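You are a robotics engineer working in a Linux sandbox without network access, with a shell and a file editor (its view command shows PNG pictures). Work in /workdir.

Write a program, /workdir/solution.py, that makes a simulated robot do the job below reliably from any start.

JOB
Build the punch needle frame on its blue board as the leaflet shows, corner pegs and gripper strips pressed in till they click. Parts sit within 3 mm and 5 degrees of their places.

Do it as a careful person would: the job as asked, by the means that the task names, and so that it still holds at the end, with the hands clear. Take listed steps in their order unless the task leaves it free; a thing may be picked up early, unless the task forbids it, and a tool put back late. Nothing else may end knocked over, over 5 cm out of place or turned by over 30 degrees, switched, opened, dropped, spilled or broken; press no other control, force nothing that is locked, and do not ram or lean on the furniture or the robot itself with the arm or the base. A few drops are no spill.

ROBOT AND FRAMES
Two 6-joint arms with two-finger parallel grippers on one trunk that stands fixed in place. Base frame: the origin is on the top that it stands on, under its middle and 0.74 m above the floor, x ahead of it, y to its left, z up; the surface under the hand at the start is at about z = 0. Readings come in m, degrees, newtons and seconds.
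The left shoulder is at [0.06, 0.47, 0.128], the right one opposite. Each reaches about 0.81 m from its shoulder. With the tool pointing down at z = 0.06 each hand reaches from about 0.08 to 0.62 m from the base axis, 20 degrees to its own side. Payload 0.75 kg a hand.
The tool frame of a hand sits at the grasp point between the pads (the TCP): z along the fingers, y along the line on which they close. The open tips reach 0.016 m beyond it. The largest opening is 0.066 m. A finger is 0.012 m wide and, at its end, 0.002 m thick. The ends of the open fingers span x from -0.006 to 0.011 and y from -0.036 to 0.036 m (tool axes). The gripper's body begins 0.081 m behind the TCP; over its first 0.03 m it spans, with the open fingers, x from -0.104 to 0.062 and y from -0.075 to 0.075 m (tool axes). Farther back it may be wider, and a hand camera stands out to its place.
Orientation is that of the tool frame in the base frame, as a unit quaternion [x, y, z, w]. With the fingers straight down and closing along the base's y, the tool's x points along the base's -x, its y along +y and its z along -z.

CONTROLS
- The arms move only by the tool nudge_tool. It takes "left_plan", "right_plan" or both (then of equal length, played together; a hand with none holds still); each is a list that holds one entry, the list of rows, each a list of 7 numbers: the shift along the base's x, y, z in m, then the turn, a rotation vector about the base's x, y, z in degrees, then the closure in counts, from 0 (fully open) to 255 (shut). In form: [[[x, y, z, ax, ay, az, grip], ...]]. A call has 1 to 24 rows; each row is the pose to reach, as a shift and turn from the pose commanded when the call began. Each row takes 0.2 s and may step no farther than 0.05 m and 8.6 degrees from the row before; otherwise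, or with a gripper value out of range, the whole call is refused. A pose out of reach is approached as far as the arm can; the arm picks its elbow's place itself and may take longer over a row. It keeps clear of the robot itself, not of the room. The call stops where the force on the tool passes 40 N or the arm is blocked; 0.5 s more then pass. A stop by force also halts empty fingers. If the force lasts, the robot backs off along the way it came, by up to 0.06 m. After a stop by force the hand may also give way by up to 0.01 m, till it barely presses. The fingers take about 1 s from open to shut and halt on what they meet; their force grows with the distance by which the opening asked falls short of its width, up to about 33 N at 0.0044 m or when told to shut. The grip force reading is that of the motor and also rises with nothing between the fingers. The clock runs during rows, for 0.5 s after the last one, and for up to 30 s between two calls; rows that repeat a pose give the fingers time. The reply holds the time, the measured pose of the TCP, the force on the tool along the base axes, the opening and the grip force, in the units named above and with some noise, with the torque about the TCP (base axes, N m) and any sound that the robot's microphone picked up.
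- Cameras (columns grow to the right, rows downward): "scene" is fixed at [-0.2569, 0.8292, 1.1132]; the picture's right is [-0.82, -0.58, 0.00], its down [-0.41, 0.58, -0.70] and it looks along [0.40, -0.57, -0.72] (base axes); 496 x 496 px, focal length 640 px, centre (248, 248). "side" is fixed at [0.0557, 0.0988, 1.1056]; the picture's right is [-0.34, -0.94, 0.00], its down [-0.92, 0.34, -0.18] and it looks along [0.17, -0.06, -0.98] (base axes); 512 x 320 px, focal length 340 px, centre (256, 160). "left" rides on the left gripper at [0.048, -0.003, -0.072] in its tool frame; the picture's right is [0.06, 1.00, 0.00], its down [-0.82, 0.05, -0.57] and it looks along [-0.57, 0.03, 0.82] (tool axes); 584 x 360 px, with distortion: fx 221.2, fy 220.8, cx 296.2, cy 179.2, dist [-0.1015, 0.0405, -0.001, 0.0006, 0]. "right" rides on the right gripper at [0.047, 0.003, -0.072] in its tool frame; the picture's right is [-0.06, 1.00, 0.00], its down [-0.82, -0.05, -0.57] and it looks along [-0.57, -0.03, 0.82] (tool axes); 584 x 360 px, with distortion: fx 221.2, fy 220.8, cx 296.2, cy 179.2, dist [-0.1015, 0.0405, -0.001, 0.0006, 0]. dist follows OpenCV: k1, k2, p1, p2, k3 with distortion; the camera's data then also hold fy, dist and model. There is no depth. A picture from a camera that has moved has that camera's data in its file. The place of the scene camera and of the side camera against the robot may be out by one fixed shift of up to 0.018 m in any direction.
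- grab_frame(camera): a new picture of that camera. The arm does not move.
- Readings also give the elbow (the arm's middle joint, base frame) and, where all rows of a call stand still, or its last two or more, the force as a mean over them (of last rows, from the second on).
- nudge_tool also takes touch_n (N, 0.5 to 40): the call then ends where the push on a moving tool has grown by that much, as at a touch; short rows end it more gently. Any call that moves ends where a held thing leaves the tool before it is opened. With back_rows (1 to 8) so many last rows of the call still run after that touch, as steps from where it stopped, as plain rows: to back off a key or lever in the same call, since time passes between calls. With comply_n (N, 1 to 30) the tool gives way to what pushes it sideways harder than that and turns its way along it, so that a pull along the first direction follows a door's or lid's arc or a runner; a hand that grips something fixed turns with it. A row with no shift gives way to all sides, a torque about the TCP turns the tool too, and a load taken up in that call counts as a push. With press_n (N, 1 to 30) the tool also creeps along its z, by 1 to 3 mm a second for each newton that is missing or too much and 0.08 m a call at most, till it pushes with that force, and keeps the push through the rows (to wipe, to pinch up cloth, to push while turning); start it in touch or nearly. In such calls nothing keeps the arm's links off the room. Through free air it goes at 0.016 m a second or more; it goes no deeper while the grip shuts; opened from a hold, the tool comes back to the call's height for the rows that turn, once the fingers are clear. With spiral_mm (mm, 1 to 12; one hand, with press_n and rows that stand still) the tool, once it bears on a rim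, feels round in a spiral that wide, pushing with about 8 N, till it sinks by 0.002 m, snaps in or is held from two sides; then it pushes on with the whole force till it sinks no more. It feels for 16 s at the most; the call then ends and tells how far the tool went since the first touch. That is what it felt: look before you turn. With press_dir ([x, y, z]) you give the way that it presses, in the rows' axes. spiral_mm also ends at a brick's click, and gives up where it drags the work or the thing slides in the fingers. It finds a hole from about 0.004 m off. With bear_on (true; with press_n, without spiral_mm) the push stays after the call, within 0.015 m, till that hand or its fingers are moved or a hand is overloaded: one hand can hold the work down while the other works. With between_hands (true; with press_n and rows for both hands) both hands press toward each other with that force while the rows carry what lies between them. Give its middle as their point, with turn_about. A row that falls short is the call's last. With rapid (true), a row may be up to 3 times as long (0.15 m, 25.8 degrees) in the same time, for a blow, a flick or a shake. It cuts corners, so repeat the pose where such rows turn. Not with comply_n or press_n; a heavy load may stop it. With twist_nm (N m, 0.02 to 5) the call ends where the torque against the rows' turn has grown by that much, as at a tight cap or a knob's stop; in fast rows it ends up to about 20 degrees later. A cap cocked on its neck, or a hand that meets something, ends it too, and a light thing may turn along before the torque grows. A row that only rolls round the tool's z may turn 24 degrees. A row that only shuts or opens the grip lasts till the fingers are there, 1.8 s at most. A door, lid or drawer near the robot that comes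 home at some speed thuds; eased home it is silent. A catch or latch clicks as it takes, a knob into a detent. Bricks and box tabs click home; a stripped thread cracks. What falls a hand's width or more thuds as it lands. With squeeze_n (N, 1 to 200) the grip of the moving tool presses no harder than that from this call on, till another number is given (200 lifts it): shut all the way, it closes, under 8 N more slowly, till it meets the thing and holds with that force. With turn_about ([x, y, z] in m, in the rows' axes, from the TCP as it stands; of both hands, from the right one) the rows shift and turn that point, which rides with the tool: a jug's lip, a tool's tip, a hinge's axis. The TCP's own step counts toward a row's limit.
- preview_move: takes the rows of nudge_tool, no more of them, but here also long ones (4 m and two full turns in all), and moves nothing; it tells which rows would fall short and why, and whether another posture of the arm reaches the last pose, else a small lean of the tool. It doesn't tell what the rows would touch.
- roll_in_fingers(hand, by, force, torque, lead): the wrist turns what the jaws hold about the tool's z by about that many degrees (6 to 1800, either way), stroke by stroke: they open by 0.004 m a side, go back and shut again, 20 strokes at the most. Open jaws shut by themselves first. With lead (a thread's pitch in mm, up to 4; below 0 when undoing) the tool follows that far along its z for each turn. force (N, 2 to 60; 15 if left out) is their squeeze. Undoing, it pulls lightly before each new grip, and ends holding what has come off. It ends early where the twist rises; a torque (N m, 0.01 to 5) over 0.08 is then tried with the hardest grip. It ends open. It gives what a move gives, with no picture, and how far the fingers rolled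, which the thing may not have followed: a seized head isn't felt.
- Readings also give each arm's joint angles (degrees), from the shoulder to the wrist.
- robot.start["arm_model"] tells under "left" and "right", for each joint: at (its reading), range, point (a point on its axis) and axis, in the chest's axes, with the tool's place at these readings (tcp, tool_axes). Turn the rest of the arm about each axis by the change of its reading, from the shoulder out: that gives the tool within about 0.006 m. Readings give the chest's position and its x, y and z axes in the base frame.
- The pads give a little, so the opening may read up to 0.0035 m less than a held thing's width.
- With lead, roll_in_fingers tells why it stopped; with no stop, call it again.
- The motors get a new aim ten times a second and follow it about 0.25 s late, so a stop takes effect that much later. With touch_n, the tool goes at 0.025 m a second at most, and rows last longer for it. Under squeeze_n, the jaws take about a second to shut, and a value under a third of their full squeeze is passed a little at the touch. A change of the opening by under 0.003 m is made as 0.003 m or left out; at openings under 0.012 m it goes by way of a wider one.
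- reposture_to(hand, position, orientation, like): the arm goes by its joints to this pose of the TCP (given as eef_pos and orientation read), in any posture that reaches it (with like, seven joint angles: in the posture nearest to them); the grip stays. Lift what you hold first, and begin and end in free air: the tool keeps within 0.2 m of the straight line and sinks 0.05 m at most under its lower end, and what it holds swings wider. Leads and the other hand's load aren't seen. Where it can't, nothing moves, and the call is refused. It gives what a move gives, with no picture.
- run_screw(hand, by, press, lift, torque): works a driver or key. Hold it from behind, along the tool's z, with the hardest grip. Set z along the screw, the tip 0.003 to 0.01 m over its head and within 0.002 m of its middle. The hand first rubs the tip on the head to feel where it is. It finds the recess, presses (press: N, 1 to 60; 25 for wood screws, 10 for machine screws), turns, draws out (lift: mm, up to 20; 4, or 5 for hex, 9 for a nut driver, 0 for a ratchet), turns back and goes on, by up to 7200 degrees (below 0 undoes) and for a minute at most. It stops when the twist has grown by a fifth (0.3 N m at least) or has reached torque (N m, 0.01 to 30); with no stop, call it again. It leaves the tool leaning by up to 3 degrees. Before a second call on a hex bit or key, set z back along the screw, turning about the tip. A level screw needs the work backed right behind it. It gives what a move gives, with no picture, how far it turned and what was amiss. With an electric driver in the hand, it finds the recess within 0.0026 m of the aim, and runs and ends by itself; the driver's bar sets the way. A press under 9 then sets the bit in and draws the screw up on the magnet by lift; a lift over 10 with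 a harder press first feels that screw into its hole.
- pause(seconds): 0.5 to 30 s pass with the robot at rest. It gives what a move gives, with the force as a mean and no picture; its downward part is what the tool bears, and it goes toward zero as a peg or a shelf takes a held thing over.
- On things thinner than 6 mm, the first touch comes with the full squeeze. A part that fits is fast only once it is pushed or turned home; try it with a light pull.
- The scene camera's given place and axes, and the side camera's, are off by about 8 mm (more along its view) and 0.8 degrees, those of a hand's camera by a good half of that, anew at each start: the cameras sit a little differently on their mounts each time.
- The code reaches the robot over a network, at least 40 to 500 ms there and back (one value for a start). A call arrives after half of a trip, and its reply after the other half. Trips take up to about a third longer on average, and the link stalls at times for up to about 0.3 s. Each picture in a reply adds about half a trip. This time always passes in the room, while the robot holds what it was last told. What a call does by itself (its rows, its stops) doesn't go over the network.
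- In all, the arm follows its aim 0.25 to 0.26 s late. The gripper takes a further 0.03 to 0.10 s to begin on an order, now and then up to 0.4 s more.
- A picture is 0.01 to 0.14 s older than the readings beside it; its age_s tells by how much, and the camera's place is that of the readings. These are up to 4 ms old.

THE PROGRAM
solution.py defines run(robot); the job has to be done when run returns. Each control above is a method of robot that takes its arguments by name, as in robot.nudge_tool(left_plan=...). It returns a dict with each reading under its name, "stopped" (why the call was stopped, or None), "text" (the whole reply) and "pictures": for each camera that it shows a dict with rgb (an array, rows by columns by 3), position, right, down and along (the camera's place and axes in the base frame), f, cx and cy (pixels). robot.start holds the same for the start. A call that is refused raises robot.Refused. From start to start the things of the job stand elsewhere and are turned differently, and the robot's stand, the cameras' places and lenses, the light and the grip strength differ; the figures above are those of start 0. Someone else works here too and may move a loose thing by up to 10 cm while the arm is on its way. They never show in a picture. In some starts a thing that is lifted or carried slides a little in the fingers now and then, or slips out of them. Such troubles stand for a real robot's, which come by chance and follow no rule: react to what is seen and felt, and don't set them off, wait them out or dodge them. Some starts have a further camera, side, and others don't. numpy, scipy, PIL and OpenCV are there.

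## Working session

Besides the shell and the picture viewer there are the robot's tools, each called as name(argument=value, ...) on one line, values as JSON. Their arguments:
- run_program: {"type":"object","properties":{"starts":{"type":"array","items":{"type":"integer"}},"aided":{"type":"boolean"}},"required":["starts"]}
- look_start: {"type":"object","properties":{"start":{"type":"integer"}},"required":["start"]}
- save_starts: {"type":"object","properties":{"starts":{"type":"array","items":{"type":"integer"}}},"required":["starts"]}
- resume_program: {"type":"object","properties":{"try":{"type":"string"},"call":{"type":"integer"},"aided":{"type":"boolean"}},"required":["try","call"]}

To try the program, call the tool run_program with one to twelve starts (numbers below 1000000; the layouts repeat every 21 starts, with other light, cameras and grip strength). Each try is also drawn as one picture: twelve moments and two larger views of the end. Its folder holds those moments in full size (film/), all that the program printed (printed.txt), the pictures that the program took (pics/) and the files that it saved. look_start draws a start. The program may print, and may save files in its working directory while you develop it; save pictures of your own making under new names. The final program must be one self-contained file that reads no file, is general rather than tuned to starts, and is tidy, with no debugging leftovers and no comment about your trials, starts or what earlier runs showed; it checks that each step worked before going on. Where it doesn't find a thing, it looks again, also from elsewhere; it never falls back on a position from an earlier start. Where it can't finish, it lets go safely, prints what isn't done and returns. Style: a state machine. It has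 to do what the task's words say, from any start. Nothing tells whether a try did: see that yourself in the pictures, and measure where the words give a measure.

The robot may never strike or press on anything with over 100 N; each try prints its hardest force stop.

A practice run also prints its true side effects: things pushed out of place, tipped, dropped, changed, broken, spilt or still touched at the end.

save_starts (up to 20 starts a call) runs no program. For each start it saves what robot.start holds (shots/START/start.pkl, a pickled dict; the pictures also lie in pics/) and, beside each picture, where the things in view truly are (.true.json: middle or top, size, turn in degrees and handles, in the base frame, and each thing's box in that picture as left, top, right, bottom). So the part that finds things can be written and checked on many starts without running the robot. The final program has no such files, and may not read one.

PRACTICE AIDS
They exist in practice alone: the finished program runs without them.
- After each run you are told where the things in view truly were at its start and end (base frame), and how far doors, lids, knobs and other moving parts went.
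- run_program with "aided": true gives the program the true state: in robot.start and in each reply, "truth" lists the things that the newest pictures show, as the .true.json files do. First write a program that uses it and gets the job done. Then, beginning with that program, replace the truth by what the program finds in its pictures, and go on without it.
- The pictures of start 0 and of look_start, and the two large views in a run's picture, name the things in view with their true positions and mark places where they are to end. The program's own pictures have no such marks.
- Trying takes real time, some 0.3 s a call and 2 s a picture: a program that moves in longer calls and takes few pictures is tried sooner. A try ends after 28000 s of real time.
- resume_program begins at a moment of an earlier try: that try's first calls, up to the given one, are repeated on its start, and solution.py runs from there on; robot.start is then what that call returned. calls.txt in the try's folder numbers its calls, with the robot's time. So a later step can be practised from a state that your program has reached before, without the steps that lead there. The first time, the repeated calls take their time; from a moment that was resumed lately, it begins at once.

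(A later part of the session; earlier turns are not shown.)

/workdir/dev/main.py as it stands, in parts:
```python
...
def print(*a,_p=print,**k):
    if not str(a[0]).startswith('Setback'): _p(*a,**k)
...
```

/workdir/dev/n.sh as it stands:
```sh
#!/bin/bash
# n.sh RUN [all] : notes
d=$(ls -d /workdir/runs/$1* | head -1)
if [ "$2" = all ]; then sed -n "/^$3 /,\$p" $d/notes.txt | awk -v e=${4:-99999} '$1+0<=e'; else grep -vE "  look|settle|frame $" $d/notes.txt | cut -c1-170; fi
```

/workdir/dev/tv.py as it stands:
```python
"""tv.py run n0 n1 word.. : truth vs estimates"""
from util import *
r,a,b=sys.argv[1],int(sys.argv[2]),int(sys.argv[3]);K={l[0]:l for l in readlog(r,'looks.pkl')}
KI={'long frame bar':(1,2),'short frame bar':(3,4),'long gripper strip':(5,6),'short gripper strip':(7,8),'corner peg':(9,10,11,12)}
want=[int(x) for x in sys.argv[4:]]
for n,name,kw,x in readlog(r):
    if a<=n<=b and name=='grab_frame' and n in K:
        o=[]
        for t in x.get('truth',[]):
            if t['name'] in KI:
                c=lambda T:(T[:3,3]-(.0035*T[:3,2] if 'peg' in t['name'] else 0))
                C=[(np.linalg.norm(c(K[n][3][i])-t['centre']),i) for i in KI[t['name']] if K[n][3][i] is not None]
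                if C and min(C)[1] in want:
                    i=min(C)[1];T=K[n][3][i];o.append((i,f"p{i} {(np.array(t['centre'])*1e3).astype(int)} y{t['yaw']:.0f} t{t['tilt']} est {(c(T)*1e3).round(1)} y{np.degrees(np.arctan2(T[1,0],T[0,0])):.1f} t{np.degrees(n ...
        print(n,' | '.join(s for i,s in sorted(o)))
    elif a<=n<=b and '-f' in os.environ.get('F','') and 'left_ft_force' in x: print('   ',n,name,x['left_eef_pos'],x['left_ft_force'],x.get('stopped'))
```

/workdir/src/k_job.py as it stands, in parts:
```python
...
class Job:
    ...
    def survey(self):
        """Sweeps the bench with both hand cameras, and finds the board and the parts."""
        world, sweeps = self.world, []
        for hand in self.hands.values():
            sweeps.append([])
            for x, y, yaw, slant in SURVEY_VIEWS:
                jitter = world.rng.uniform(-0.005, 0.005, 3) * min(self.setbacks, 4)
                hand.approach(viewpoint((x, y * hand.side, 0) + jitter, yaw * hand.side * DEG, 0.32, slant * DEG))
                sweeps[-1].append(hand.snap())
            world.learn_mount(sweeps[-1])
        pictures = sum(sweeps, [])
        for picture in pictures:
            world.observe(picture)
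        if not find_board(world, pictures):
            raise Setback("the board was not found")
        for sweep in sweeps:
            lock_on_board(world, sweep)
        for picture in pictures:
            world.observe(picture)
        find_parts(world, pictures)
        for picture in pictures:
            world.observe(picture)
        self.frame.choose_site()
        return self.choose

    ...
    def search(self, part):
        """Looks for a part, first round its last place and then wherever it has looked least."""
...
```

```bash
cd /workdir; cat > dev/s.py <<'E'
"""s.py RUNPREFIX: one-line story of each try"""
import sys,glob,re
for d in sorted(x for p in sys.argv[1:] for x in glob.glob(f'/workdir/runs/{p}*')):
    o=[];st=int(d.split('start')[1])
    for l in open(d+'/notes.txt'):
        w=l.split()
        if len(w)<2: continue
        n,k=w[0],w[1]
        if k in('PICK','SET_DOWN','HAND_OVER'): o.append({'PICK':f'|{n}:','SET_DOWN':'S','HAND_OVER':'H'}[k]+(w[2][1:]+w[3][1].upper() if k=='PICK' else ''))
        elif k=='FIT': o.append('F')
        elif k in('ADJUST','NUDGE','PRESS','CHECK','SEARCH'): o.append(k.lower()+w[2])
        elif k=='sink' and w[2]=='False': o.append('x')
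        elif k=='push': o.append('+' if w[2]=='True' else '-')
        elif k=='SETBACK': o.append(f'\n     <{n} '+' '.join(w[2:])[:70]+'>')
        elif k=='!' and 'passed its limit' in l: o.append('!'+re.search(r'at (\d+) N',l+' at 0 N').group(1))
        elif k=='!' and ('thud' in l or 'crack' in l): o.append('THUD')
        elif k=='END': o.append(f'END {n} cpu{w[3]}')
        elif k=='Traceback': o.append('CRASH')
        elif k=='find_parts' and '[]' not in l: o.append('lost'+l[l.index('['):l.index(']')+1].replace(' ',''))
    print(d.split('/')[-1],f'L{st%21}',' '.join(o))
E
python3 dev/s.py 033
```

```text
033_start105 L0 |50:2L F |98:1L F |140:3L F 
     <167 the short bar is not where it was> F 
     <181 the short bar is not where it was> F 
     <195 the short bar is not where it was> F 
     <209 the short bar is not where it was> F 
     <223 the short bar is not where it was> F 
     <237 the short bar is not where it was> F 
     <251 the short bar is not where it was> F 
     <265 the short bar is not where it was> F 
     <279 the short bar is not where it was> F 
     <293 the short bar is not where it was> F 
     <307 the short bar is not where it was> F 
     <321 the short bar is not where it was> F 
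     <335 the short bar is not where it was> S END 345 cpu54
033_start106 L1 |50:1L 
     <55 the long bar is not where it was> checkp1 |64:1L F |117:2L F |168:3L F nudges2 nudges2 nudges2 checkp10 nudges2 |292:3L F 
     <315 the short bar is not where it was> F nudges2 nudges2 nudges2 |401:4L F nudges3 nudges3 nudges3 nudges3 |516:4L F 
     <545 the short bar didn't go between the walls of the notches> F nudges3 nudges3 
     <602 the short bar is not where it was> checkp4 |608:11R H F + |682:9R H F + checkp10 |777:10R H F + |854:12R S |889:12R H F x + |996:5R F - presss8 + |1071:6L F - |1115:6L F - presss9 + checkp8 checkp8 |1213:8R H F - |1285:7R F - presss11 + |1354:8L |1365:8L F - presss10 !41 - |1441:8L F - presss10 + END 1506 cpu98
033_start108 L3 |50:2L F |102:3L S |130:1L F |187:3L F 
     <210 the short bar is not where it was> F 
     <224 the short bar is not where it was> F 
     <238 the short bar is not where it was> F 
     <252 the short bar is not where it was> F 
     <266 the short bar is not where it was> F 
     <280 the short bar is not where it was> F 
     <294 the short bar is not where it was> F 
     <308 the short bar is not where it was> F 
     <322 the short bar is not where it was> F 
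     <336 the short bar is not where it was> F 
     <350 the short bar is not where it was> F 
     <364 the short bar is not where it was> F 
     <378 the short bar is not where it was> S END 389 cpu44
033_start110 L5 |50:2L S |79:1L F |119:3L S |145:2L F |189:3L F nudges3 nudges3 nudges3 nudges3 |300:4L F 
     <326 the short bar is not where it was> F 
     <340 the short bar is not where it was> F 
     <354 the short bar is not where it was> F 
     <368 the short bar is not where it was> F 
     <382 the short bar is not where it was> F 
     <396 the short bar is not where it was> F 
     <410 the short bar is not where it was> F 
     <424 the short bar is not where it was> F 
     <438 the short bar is not where it was> F 
     <452 the short bar is not where it was> F 
     <466 the short bar is not where it was> F 
     <480 the short bar is not where it was> F 
     <494 the short bar is not where it was> S END 505 cpu51
```

```bash
cd /workdir/dev; export OMP_NUM_THREADS=1; ./n.sh 033_start105 all 140 182; ./n.sh 033_start110 all 200 300 | grep -v settle | cut -c1-160; python3 lk.py 033_start105 156 159 163 167
```

```text
140   look l 0:1.00 4:0.93 1:0.99 3:0.89 2:0.99
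140   frame 1:[1.1 0.4 0.1]
140 PICK p3 [left c0.2 o48 g[ 0.  0. -3.] at] t=224
143   look l 0:1.00 4:0.89 3:0.99
147   look l 0:1.00 4:0.80 3:0.99
150     settle 0.29 (3)
151     settle 0.80 (0)
153     take w29.4 [ 0.   0.  -0.3  0.  -0.2  0. ] (10)
156   look l 0:1.00 3h:0.83 4:0.96
156   frame 1:[1.1 0.4 0.2]
156 FIT s3 p3 [left c0.1 o48 g[-0.3  0.1 -3.6] at[0.3  0.04 0.02]] t=245
161   look l 3h:0.54 0:1.00 6:0.93 5:1.00 2:0.88
164   look l 3h:0.51 7:0.95 1:0.96
167   look l 3h:0.50 6:1.00
167 SETBACK the short bar is not where it was
167 RECOVER t=270
172   look l 6:0.97 4:1.00 3h:0.50
172   frame 1:[1.1 0.2 0.1]
172 FIT s3 p3 [left c0.1 o48 g[-0.3  0.1 -3.6] at[0.3  0.04 0.02]] t=276
175   look l 0:1.00 6:0.97 5:1.00 2:0.89 3h:0.51
178   look l 7:1.00 1:1.00 3h:0.46
181   look l 6:0.97 3h:0.47
181 SETBACK the short bar is not where it was
181 RECOVER t=288
```

View /workdir/v/a.png

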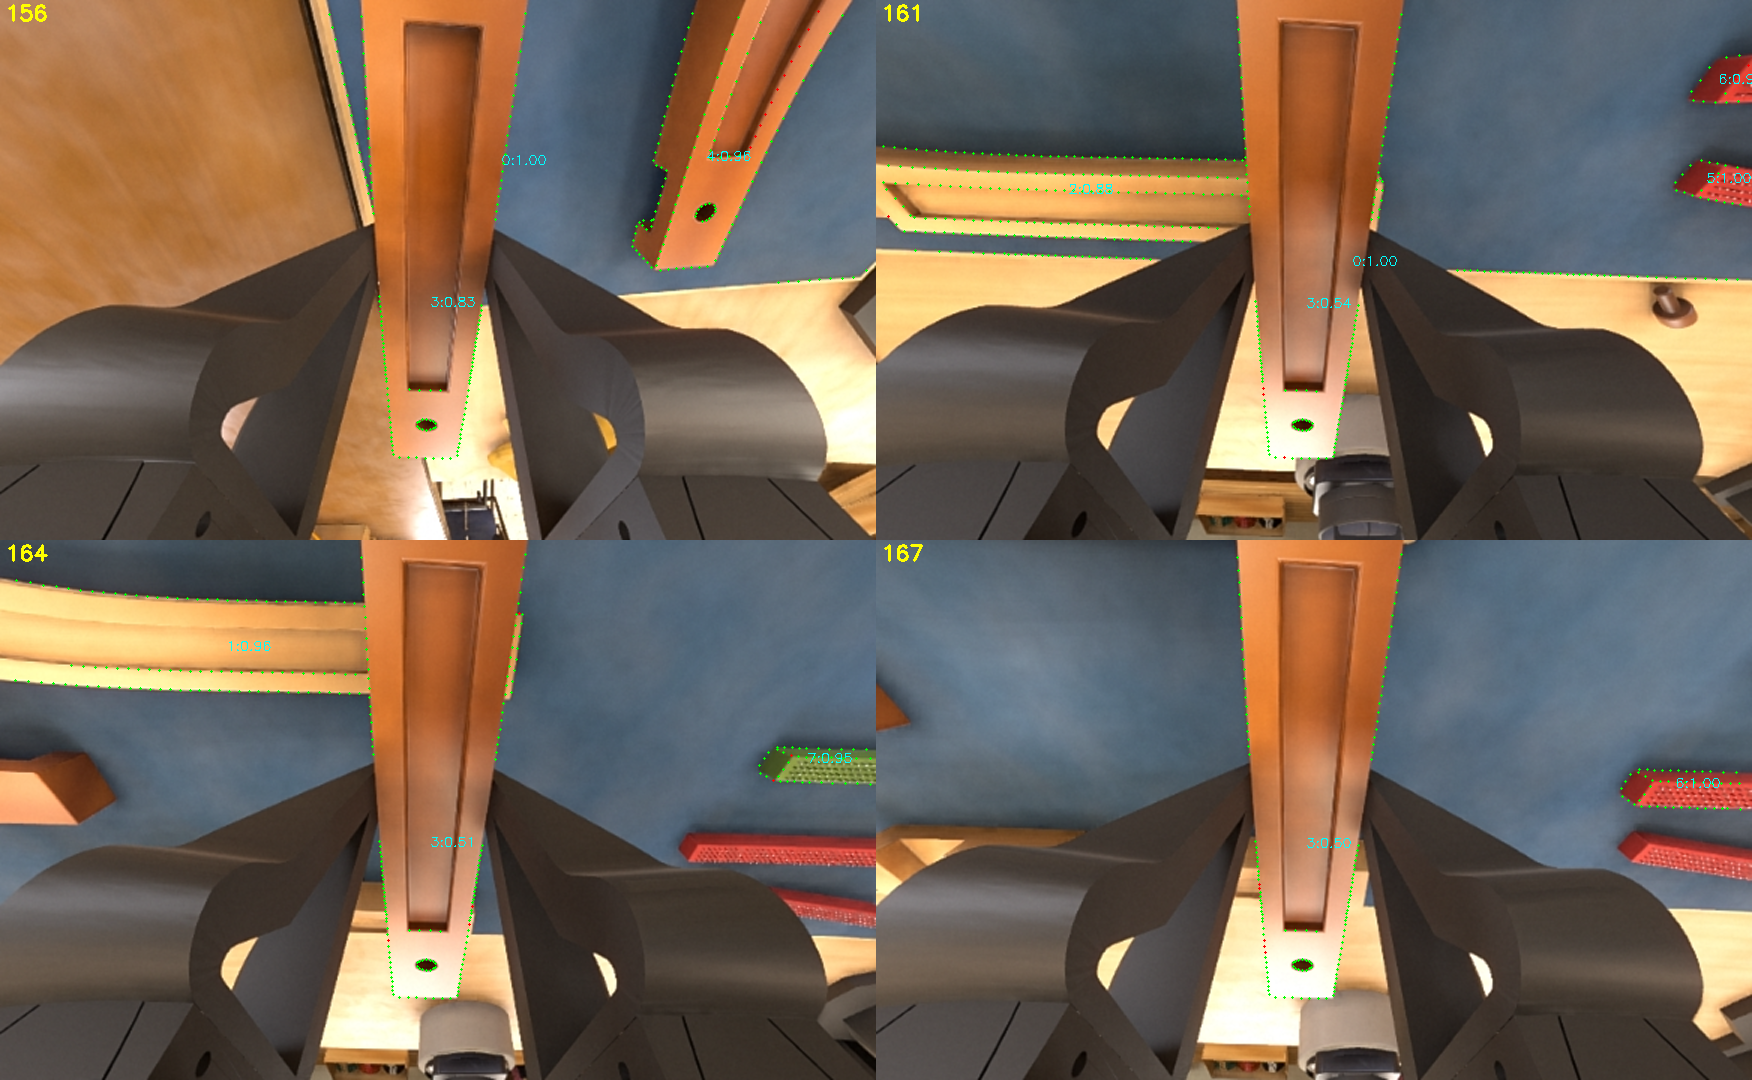

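```bash
cd /workdir/dev; export OMP_NUM_THREADS=1; cat > n.sh <<'E'
#!/bin/bash
# n.sh RUN [FROM TO [all]] : notes
d=$(ls -d /workdir/runs/$1* | head -1)
awk -v a=${2:-0} -v e=${3:-99999} '$1+0>=a && $1+0<=e' $d/notes.txt | if [ "$4" = all ]; then cat; else grep -vE "  look|settle|frame $|frame 1:[^:]*$"; fi | sed 's/ t=[0-9]*//; s/  */ /g' | cut -c1-170
E
./n.sh 033_start110 200 300; python3 tv.py 033_start110 225 300 1 2 3 | cut -c1-220; ./n.sh 033_start106 190 608
```

```text
204 take w29.4 [0.3 0. 0.3 0. 0.1 0. ] (11)
207 FIT s3 p3 [left c0.1 o48 g[ 0.2 -0. -2.4] at[0.3 0.07 0.02]]
230 frame 1:[0.5 1.1 0.2] 3:[ 3.4 0.5 14.3] gaps [[-2.9, 0.4, -12.7], [-4.0, -0.5, -14.4]] skew -0.1
230 NUDGE s3
247 frame 1:[0.5 1.1 0.2] 3:[ 1.1 0.5 12.4] gaps [[1.6, 0.2, -6.3], [0.4, -0.5, -12.5]] skew -0.1
247 NUDGE s3
265 frame 1:[0.4 1.3 0.2] 3:[1.1 1. 3.2] gaps [[-1.5, -1.0, -3.1], [-0.7, -0.2, -3.2]] skew -0.2
265 NUDGE s3
283 frame 1:[0.6 1.9 0.1] 3:[1.1 0.2 3.4] gaps [[1.0, -0.0, -3.4], [1.2, -0.2, -2.7]] skew -0.5
283 NUDGE s3
300 frame 1:[0.2 2. 0.1] 3:[1. 0.1 0. ] gaps [[0.7, -0.1, -0.0], [1.3, -0.1, 0.0]] skew -0.4
300 PICK p4 [left c0.2 o48 g[ 0. 0. -3.] at]
227 p1 [218 166  20] y90 t0 est [215.1 168.4  20. ] y90.3 t0.1 | p2 [379 166  20] y-90 t0 est [376.  169.8  20.1] y90.4 t0.1 | p3 [294  66  32] y0 t0 est [292.6  69.3  33.2] y-179.7 t0.5
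230 p1 [218 166  20] y90 t0 est [214.9 168.6  20. ] y90.4 t0.1 | p2 [379 166  20] y-90 t0 est [375.9 170.3  20.1] y90.5 t0.1 | p3 [294  66  32] y0 t0 est [292.8  69.4  33.6] y-179.7 t0.7
233 p1 [218 166  20] y90 t0 est [214.9 168.5  20. ] y90.4 t0.1 | p2 [379 166  20] y-90 t0 est [375.9 170.2  20.1] y90.5 t0.1 | p3 [294  66  32] y0 t0 est [292.9  69.2  33.7] y-179.7 t0.6
238 p1 [218 166  20] y90 t0 est [214.9 168.5  20. ] y90.4 t0.1 | p2 [379 166  20] y-90 t0 est [375.8 170.2  20.1] y90.5 t0.1 | p3 [294  66  32] y0 t0 est [292.6  69.1  33.3] y-179.7 t0.8
244 p1 [218 166  20] y90 t0 est [215.3 168.4  20. ] y90.6 t0.1 | p2 [379 166  20] y-90 t0 est [376.3 170.8  20.1] y90.7 t0.1 | p3 [298  66  20] y0 t0 est [298.1  69.6  29.4] y-179.3 t2.1
247 p1 [218 166  20] y90 t0 est [215.3 168.4  20. ] y90.6 t0.1 | p2 [379 166  20] y-90 t0 est [376.3 170.7  20.1] y90.7 t0.1 | p3 [298  66  20] y0 t0 est [298.   69.4  29.4] y-179.4 t2.2
251 p1 [218 166  20] y90 t0 est [215.3 168.4  20. ] y90.6 t0.1 | p2 [379 166  20] y-90 t0 est [375.7 169.8  20.1] y90.4 t0.0 | p3 [298  66  20] y0 t0 est [295.3  69.1  27.9] y-179.7 t2.0
256 p1 [218 166  20] y90 t0 est [215.3 168.4  20. ] y90.6 t0.1 | p2 [379 166  20] y-90 t0 est [375.7 169.7  20.1] y90.4 t0.0 | p3 [298  66  20] y0 t0 est [295.4  69.   28.6] y-179.7 t3.4
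262 p1 [216 166  20] y89 t0 est [213.4 170.3  20. ] y90.0 t0.1 | p2 [376 166  20] y-91 t0 est [373.6 169.9  20.2] y89.4 t0.0 | p3 [294  66  20] y0 t0 est [291.8  69.5  22.9] y-179.9 t0.4
265 p1 [216 166  20] y89 t0 est [213.4 170.2  20. ] y89.9 t0.1 | p2 [376 166  20] y-91 t0 est [373.6 169.7  20.2] y89.4 t0.0 | p3 [294  66  20] y0 t0 est [291.8  69.4  23.3] y-179.9 t0.5
269 p1 [216 166  20] y89 t0 est [212.8 168.8  20. ] y89.7 t0.1 | p2 [376 166  20] y-91 t0 est [373.9 169.4  20.1] y89.4 t0.0 | p3 [294  66  20] y0 t0 est [292.4  69.   22.1] y-179.8 t0.5
274 p1 [216 166  20] y89 t0 est [212.9 168.7  20. ] y89.7 t0.1 | p2 [376 166  20] y-91 t0 est [373.9 169.4  20.1] y89.4 t0.0 | p3 [294  66  20] y0 t0 est [293.4  69.4  25.8] y-179.6 t2.4
280 p1 [219 166  20] y90 t0 est [215.7 168.1  20. ] y90.9 t0.1 | p2 [379 166  20] y-90 t0 est [376.6 171.3  20.1] y90.3 t0.0 | p3 [299  66  20] y0 t0 est [298.2  69.7  22.4] y-178.9 t1.1
283 p1 [219 166  20] y90 t0 est [215.8 168.1  20. ] y90.9 t0.1 | p2 [379 166  20] y-90 t0 est [376.6 171.2  20.1] y90.3 t0.0 | p3 [299  66  20] y0 t0 est [298.2  69.6  23.2] y-179.0 t1.1
286 p1 [219 166  20] y90 t0 est [215.7 168.2  20. ] y90.9 t0.1 | p2 [379 166  20] y-90 t0 est [376.6 171.2  20.1] y90.2 t0.0 | p3 [299  66  20] y0 t0 est [298.3  69.6  24.1] y-179.0 t1.3
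291 p1 [219 166  20] y90 t0 est [215.7 168.2  20. ] y90.9 t0.1 | p2 [379 166  20] y-90 t0 est [376.6 171.2  20.1] y90.2 t0.0 | p3 [299  66  20] y0 t0 est [298.4  69.7  25.1] y-178.9 t2.0
297 p1 [221 165  20] y91 t0 est [218.  167.5  20. ] y91.8 t0.1 | p2 [381 166  20] y-89 t0 est [378.6 172.7  20.1] y91.0 t0.0 | p3 [303  66  20] y0 t0 est [301.8  70.1  20.1] y-178.1 t0.0
300 p1 [221 165  20] y91 t0 est [218.  167.5  20. ] y91.8 t0.1 | p2 [381 166  20] y-89 t0 est [378.6 172.7  20.1] y91.0 t0.0 | p3 [303  66  20] y0 t0 est [301.8  70.1  20.1] y-178.2 t0.0
212 frame 1:[2.1 0.5 0.2] 2:[ 3.9 1.2 14.1] gaps [[-3.7, 0.1, -12.6], [-4.2, -1.2, -14.1]] skew 0.7
212 NUDGE s2
230 frame 1:[1.9 0.3 0.2] 2:[0.7 1.5 6.9] gaps [[-0.4, 0.0, -6.9], [-0.8, -1.5, -0.7]] skew 0.6
230 NUDGE s2
248 frame 1:[1.6 0.4 0.2] 2:[1.2 0.5 5.7] gaps [[1.4, 0.1, -5.7], [1.0, -0.5, -2.0]] skew 0.6
248 NUDGE s2
266 frame 1:[1.7 1.1 0.2] 2:[ 1.1 0.5 13.6] gaps [[-0.5, 0.5, -13.7], [-1.4, -0.0, -5.3]] skew 0.7
266 CHECK p10
272 find_parts lost [] 3s
272 NUDGE s2
292 frame 1:[2.4 0.6 0.1] 2:[1.4 1. 5.3] gaps [[1.4, 0.4, -5.4], [1.3, 1.0, -1.0]] skew 0.9
292 PICK p3 [left c0.2 o48 g[ 0. 0. -3.] at]
303 take w29.4 [ 0.1 0. -1.1 0. -0.1 0. ] (8)
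306 FIT s2 p3 [left c0.1 o48 g[ 0.1 0. -4. ] at[0.3 0.23 0.02]]
315 SETBACK the short bar is not where it was
315 RECOVER
320 FIT s2 p3 [left c0.1 o48 g[ 0.7 0.1 -3.9] at[0.3 0.23 0.02]]
346 frame 1:[1.7 0.7 0.2] 2:[ 4.5 2.6 14.6] gaps [[-4.1, -0.0, -12.8], [-4.9, -2.6, -14.4]] skew 0.5
346 NUDGE s2
363 frame 1:[1.5 0.6 0.2] 2:[ 0.1 2.5 11.6] gaps [[0.4, 0.2, -11.8], [-0.2, -2.5, -11.3]] skew 0.5
363 NUDGE s2
381 frame 1:[0.1 0.9 0.2] 2:[1.3 0.8 5.9] gaps [[1.3, 0.3, -6.1], [1.3, -0.8, -2.6]] skew 0.2
381 NUDGE s2
401 frame 1:[0.1 2.5 0.2] 2:[0.1 0.5 0.2] gaps [[0.4, 0.5, -0.2], [-0.2, -0.1, -0.0]] skew 0.3
401 PICK p4 [left c0.2 o48 g[ 0. 0. -3.] at]
412 take w29.4 [ 0.2 0. -0.4 0. -0.1 0. ] (8)
415 FIT s3 p4 [left c0.1 o48 g[ 0.7 -0.1 -3.1] at[0.3 0.03 0.02]]
443 frame 1:[1. 1.6 0.3] 3:[ 5.1 1.1 13.8] gaps [[-4.3, 0.1, -12.8], [-6.0, 1.1, -13.7]] skew 0.6
443 NUDGE s3
460 frame 1:[1.2 1.4 0.3] 3:[ 0.9 1.2 12.7] gaps [[1.6, 0.0, -6.1], [0.1, 1.2, -12.6]] skew 0.7
460 NUDGE s3
480 frame 1:[1.1 1.4 0.3] 3:[ 0.8 1.6 12.8] gaps [[1.5, -0.0, -5.5], [-0.1, 1.6, -12.7]] skew 0.6
480 NUDGE s3
498 frame 1:[1.7 0.9 0.3] 3:[0.6 1.2 4.9] gaps [[1.0, -0.0, -5.0], [0.1, 1.2, -4.2]] skew 0.7
498 NUDGE s3
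516 frame 1:[2.3 0.5 0.3] 3:[0.8 0.4 4.8] gaps [[1.1, 0.1, -4.9], [0.6, 0.4, -2.4]] skew 0.9
516 PICK p4 [left c0.2 o48 g[ 0. 0. -3.] at]
527 take w29.4 [-0.7 0. -1.1 0. 0.1 0. ] (8)
530 FIT s3 p4 [left c0.1 o48 g[-0.1 -0.1 -3.5] at[0.3 0.03 0.02]]
545 SETBACK the short bar didn't go between the walls of the notches
545 RECOVER
550 FIT s3 p4 [left c0.1 o48 g[ 0.5 -0. -3.7] at[0.3 0.02 0.02]]
580 frame 1:[0.5 0.6 0.3] 3:[ 5.7 0.7 13.5] gaps [[-5.4, -0.3, -12.5], [-6.0, 0.7, -13.4]] skew 0.3
580 NUDGE s3
599 frame 1:[0.5 0.7 0.3] 3:[0.9 1. 5.5] gaps [[1.2, -0.0, -5.6], [0.5, 1.0, -1.8]] skew 0.3
599 NUDGE s3
602 SETBACK the short bar is not where it was
602 RECOVER
604 CHECK p4
608 PICK p11 [right c0.1 o26 g[ 4.8 0. -10. ] at]
```

```bash
cd /workdir/dev; export OMP_NUM_THREADS=1; ./n.sh 033_start106 608 1506 | grep -vE "ribbing|HAND_OVER|EXAMINE|find_parts"
```

```text
608 PICK p11 [right c0.1 o26 g[ 4.8 0. -10. ] at]
622 take w6.5 [-0.5 -0. -1.5 -0. -0.1 -0. ] (10)
647 take w16.1 [ 0.7 -0. -0.3 -0. -0.2 0. ] (12)
656 FIT s4 p11 [left c3.0 o36 g[-1.3 -0.3 1.7] at[0.22 0.22 0.03]]
668 sink True [[0.8, -0.5, -3.1]] F[-2. 2. 1.] (5)
676 ! nudge_tool snap 
677 push True -1.7/6/1 -1.1/6/3 -2.3/5/1 -3.1/5/1 -1.0/10/2 -1.6/14/1 -0.4/15/1 -3.9/10/4 -0.1/-1/3 drift [ 0.1 -0.2]
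682 frame 1:[0.3 0.2 0.3] 4:[0.3 0. 0.1]C
682 PICK p9 [right c1.8 o20 g[ 4.5 1.6 -10. ] at]
701 take w6.5 [-1.3 3.7 1.3 20. 0.5 -0.1] (13)
725 take w16.4 [ 0.1 -0. 0.2 -0. -0.4 0. ] (12)
734 FIT s5 p9 [left c0.6 o26 g[ 0.3 -0.3 4.1] at[0.38 0.23 0.03]]
757 sink True [[-0.6, 0.2, -3.2]] F[ 1. -2. 8.] (15)
762 ! nudge_tool snap 
763 push True -0.8/5/2 -4.4/5/2 -1.3/9/4 -3.8/10/2 -3.2/12/2 -0.1/0/2 drift [-0.5 0.2]
768 frame 1:[0.4 0.4 0.2] 5:[0.1 0.1 0.1]C
768 CHECK p10
777 PICK p10 [right c0.4 o26 g[ 4.8 0. -10. ] at]
791 take w6.5 [-0.5 -0. 0.9 -0. -0. -0. ] (11)
816 take w16.1 [ 1.6 -0. -0.9 0. 0.6 0. ] (13)
825 FIT s6 p10 [left c2.5 o36 g[-2.2 -0.1 2. ] at[0.23 0.02 0.03]]
842 sink True [[0.5, -0.6, -6.5]] F[-0. 3. 3.] (10)
848 ! nudge_tool snap 
849 push True -2.6/4/2 -2.3/4/2 -0.4/6/2 -3.2/8/2 -2.6/10/3 -2.1/9/4 -0.2/-1/4 drift [0.3 1. ]
854 frame 1:[0.3 0.1 0.2] 6:[0.4 0.2 0.1]C
854 PICK p12 [right c6.3 o30 g[4.8 0. 7. ] at]
876 take w16.1 [ 0.4 0. -0.2 0. -0. 0. ] (7)
879 SET_DOWN p12 [right c5.6 o36 g[ 5. -0. 8.2] at[ 0.34 -0.21 0.02]]
889 PICK p12 [right c0.1 o26 g[ 4.8 0. -10. ] at]
906 take w6.5 [-0.9 -0. -1. -0. -0.2 -0. ] (13)
930 take w16.1 [ 1.7 -0. 0.1 0. 0.5 0. ] (13)
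939 FIT s7 p12 [left c1.1 o26 g[-1.9 -0.3 3.7] at[0.39 0.03 0.03]]
961 sink False [[1.8, -2.8, 0.9]] F[-6. 8. 11.] (15)
976 sink True [[-0.1, 0.7, -6.0]] F[-1. 1. 3.] (9)
982 ! nudge_tool snap 
983 push True -2.8/4/8 -1.9/2/9 -1.2/4/4 -2.0/10/2 -1.4/14/3 -4.9/9/6 0.0/0/1 drift [0.1 0.2]
988 frame 1:[0.2 0.4 0.2] 7:[0.1 0. 0.1]C
996 PICK p5 [right c3.8 o32 g[0. 0. 1.] at]
1011 take w12.2 [-0.9 0. 1.3 0. 0.2 0. ] (11)
1014 FIT s8 p5 [right c1.3 o32 g[-0.5 -0. 3. ] at[0.22 0.12 0.03]]
1042 sink True [[1.1, 1.5, -1.8], [1.1, 1.4, -3.4]] F[ -3. -11. 3.] (14)
1045 push False -0.7/13/7 0.0/7/10 0.0/5/10 drift [-0.3 0.2]
1050 frame 1:[0.2 0.3 0.2] 8:[1.4 0.1 1.5]
1050 PRESS s8
1066 ! nudge_tool snap 
1067 push True -1.5/5/1 -0.2/11/1 0.0/15/2 0.1/19/1 -1.1/21/2 0.2/-1/2 drift [-0.1 0.1]
1071 frame 1:[0.2 0.3 0.1] 8:[0.3 0.2 0.3]C
1071 PICK p6 [left c5.6 o32 g[20. 0. 1.] at]
1084 take w12.2 [ 0.6 0. -0.6 0. 0.2 0. ] (9)
1087 FIT s9 p6 [left c3.2 o32 g[20.6 -0.1 0.6] at[0.38 0.13 0.03]]
1107 sink True [[-0.1, -2.0, -3.2], [-0.0, -2.0, -4.3]] F[-3. 3. 1.] (8)
1110 push False -0.4/5/3 -1.0/8/1 -0.2/1/2 drift [ 1.5 -1.4]
1115 PICK p6 [left c3.3 o32 g[0. 0. 1.] at]
1126 take w12.7 [ 0.4 0. -0.8 0. 0.1 0. ] (8)
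1129 FIT s9 p6 [left c1.2 o32 g[ 0.5 -0. 0.6] at[0.38 0.13 0.03]]
1147 sink True [[-0.9, 0.2, -3.7], [-1.4, 0.2, -2.0]] F[-2. 3. 4.] (5)
1150 push False -0.8/9/6 -0.5/13/4 0.1/-1/0 drift [ 1.3 -0.1]
1155 frame 1:[0.2 0.4 0.1] 9:[1.1 0.9 1.5]
1155 PRESS s9
1173 ! nudge_tool snap 
1174 push True -0.1/14/1 0.0/14/2 -0.1/20/4 -0.1/23/3 -1.9/21/4 0.0/4/5 drift [-0. -1.]
1178 frame 1:[0.3 0.4 0.1] 9:[0.1 0.1 0.1]C
1200 CHECK p8
1207 CHECK p8
1213 PICK p8 [right c0.2 o30 g[-43. -2. 0.] at]
1227 take w12.2 [-0.7 0. 1.7 0. 0. 0. ] (9)
1248 take w12.7 [-0.6 0. -0.5 0. -0.3 0. ] (9)
1256 FIT s10 p8 [left c0.2 o32 g[4.5 0.1 5.3] at[0.3 0.23 0.03]]
1277 sink True [[-2.7, 2.0, -0.8], [-2.6, 1.7, -7.4]] F[-1. 2. 1.] (5)
1280 push False -1.1/12/1 -0.2/15/2 0.1/1/0 drift [ 0. -0.2]
1285 PICK p7 [right c1.7 o32 g[0. 0. 1.] at]
1301 take w12.2 [-0.1 0. 1.6 0. 0.1 0. ] (11)
1304 FIT s11 p7 [right c1.0 o32 g[-0.4 -0.1 2.5] at[0.3 0.03 0.03]]
1323 sink True [[0.4, -0.0, -3.3], [0.4, -0.4, -4.5]] F[-5. -9. 1.] (7)
1326 push False -0.9/15/10 0.0/14/1 0.4/-2/4 drift [-0.3 -0.8]
1331 frame 1:[0.4 0.3 0. ] 11:[0.2 0.7 1.4]
1331 PRESS s11
1349 ! nudge_tool snap 
1350 push True -0.5/2/1 -1.0/10/2 -0.1/18/3 0.0/18/0 -0.1/21/2 -0.9/22/1 0.7/-2/4 drift [0.7 0.1]
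1354 frame 1:[0.4 0.3 0. ] 11:[0.1 0.1 0. ]C
1354 PICK p8 [left c1.6 o22 g[0. 0. 1.] at]
1365 PICK p8 [left c1.3 o32 g[0. 0. 1.] at]
1382 take w12.7 [-0.1 0. 1.5 0. -0.1 0. ] (13)
1385 FIT s10 p8 [left c0.3 o32 g[ 0.1 -0.1 3.6] at[0.3 0.23 0.03]]
1412 sink True [[0.1, 0.3, -7.1], [0.1, -0.6, -2.4]] F[-2. 2. 4.] (14)
1415 push False 0.0/7/2 -0.3/18/2 0.2/-0/2 drift [ 0.3 -0.2]
1420 frame 1:[0.3 0.3 0.1] 10:[0.7 0.5 3.8]
1420 PRESS s10
1436 ! nudge_tool stopped in row 4 (left hand): the force on the tool passed its limit at 41 N (the readings
1437 push False -1.2/12/1 -0.1/20/1 0.0/24/1 0.1/28/0 0.0/32/0 0.0/34/2 0.5/2/1 -0.1/-1/2 drift [1. 0.2]
1441 PICK p8 [left c1.4 o32 g[0. 0. 1.] at]
1453 take w12.7 [-0.1 0. -0.1 0. 0.4 0. ] (9)
1456 FIT s10 p8 [left c0.7 o32 g[0.4 0. 1.4] at[0.3 0.23 0.03]]
1472 sink True [[0.3, -0.7, -3.5], [0.3, -0.9, -2.6]] F[-4. 3. 1.] (4)
1475 push False -0.5/16/1 -0.5/18/1 0.3/1/1 drift [0.3 0.3]
1480 frame 1:[0.2 0.3 0.1] 10:[1.1 0.4 0.4]
1480 PRESS s10
1494 ! nudge_tool snap 
1495 push True -0.8/12/1 -0.2/16/3 -0.2/22/1 -1.0/27/1 0.2/1/1 drift [-0.4 0.3]
1499 frame 1:[0.2 0.3 0.1] 10:[0.1 0.2 0.1]C
1499 INSPECT
1505 FINISH
1506 END cpu 98 setbacks 4
```

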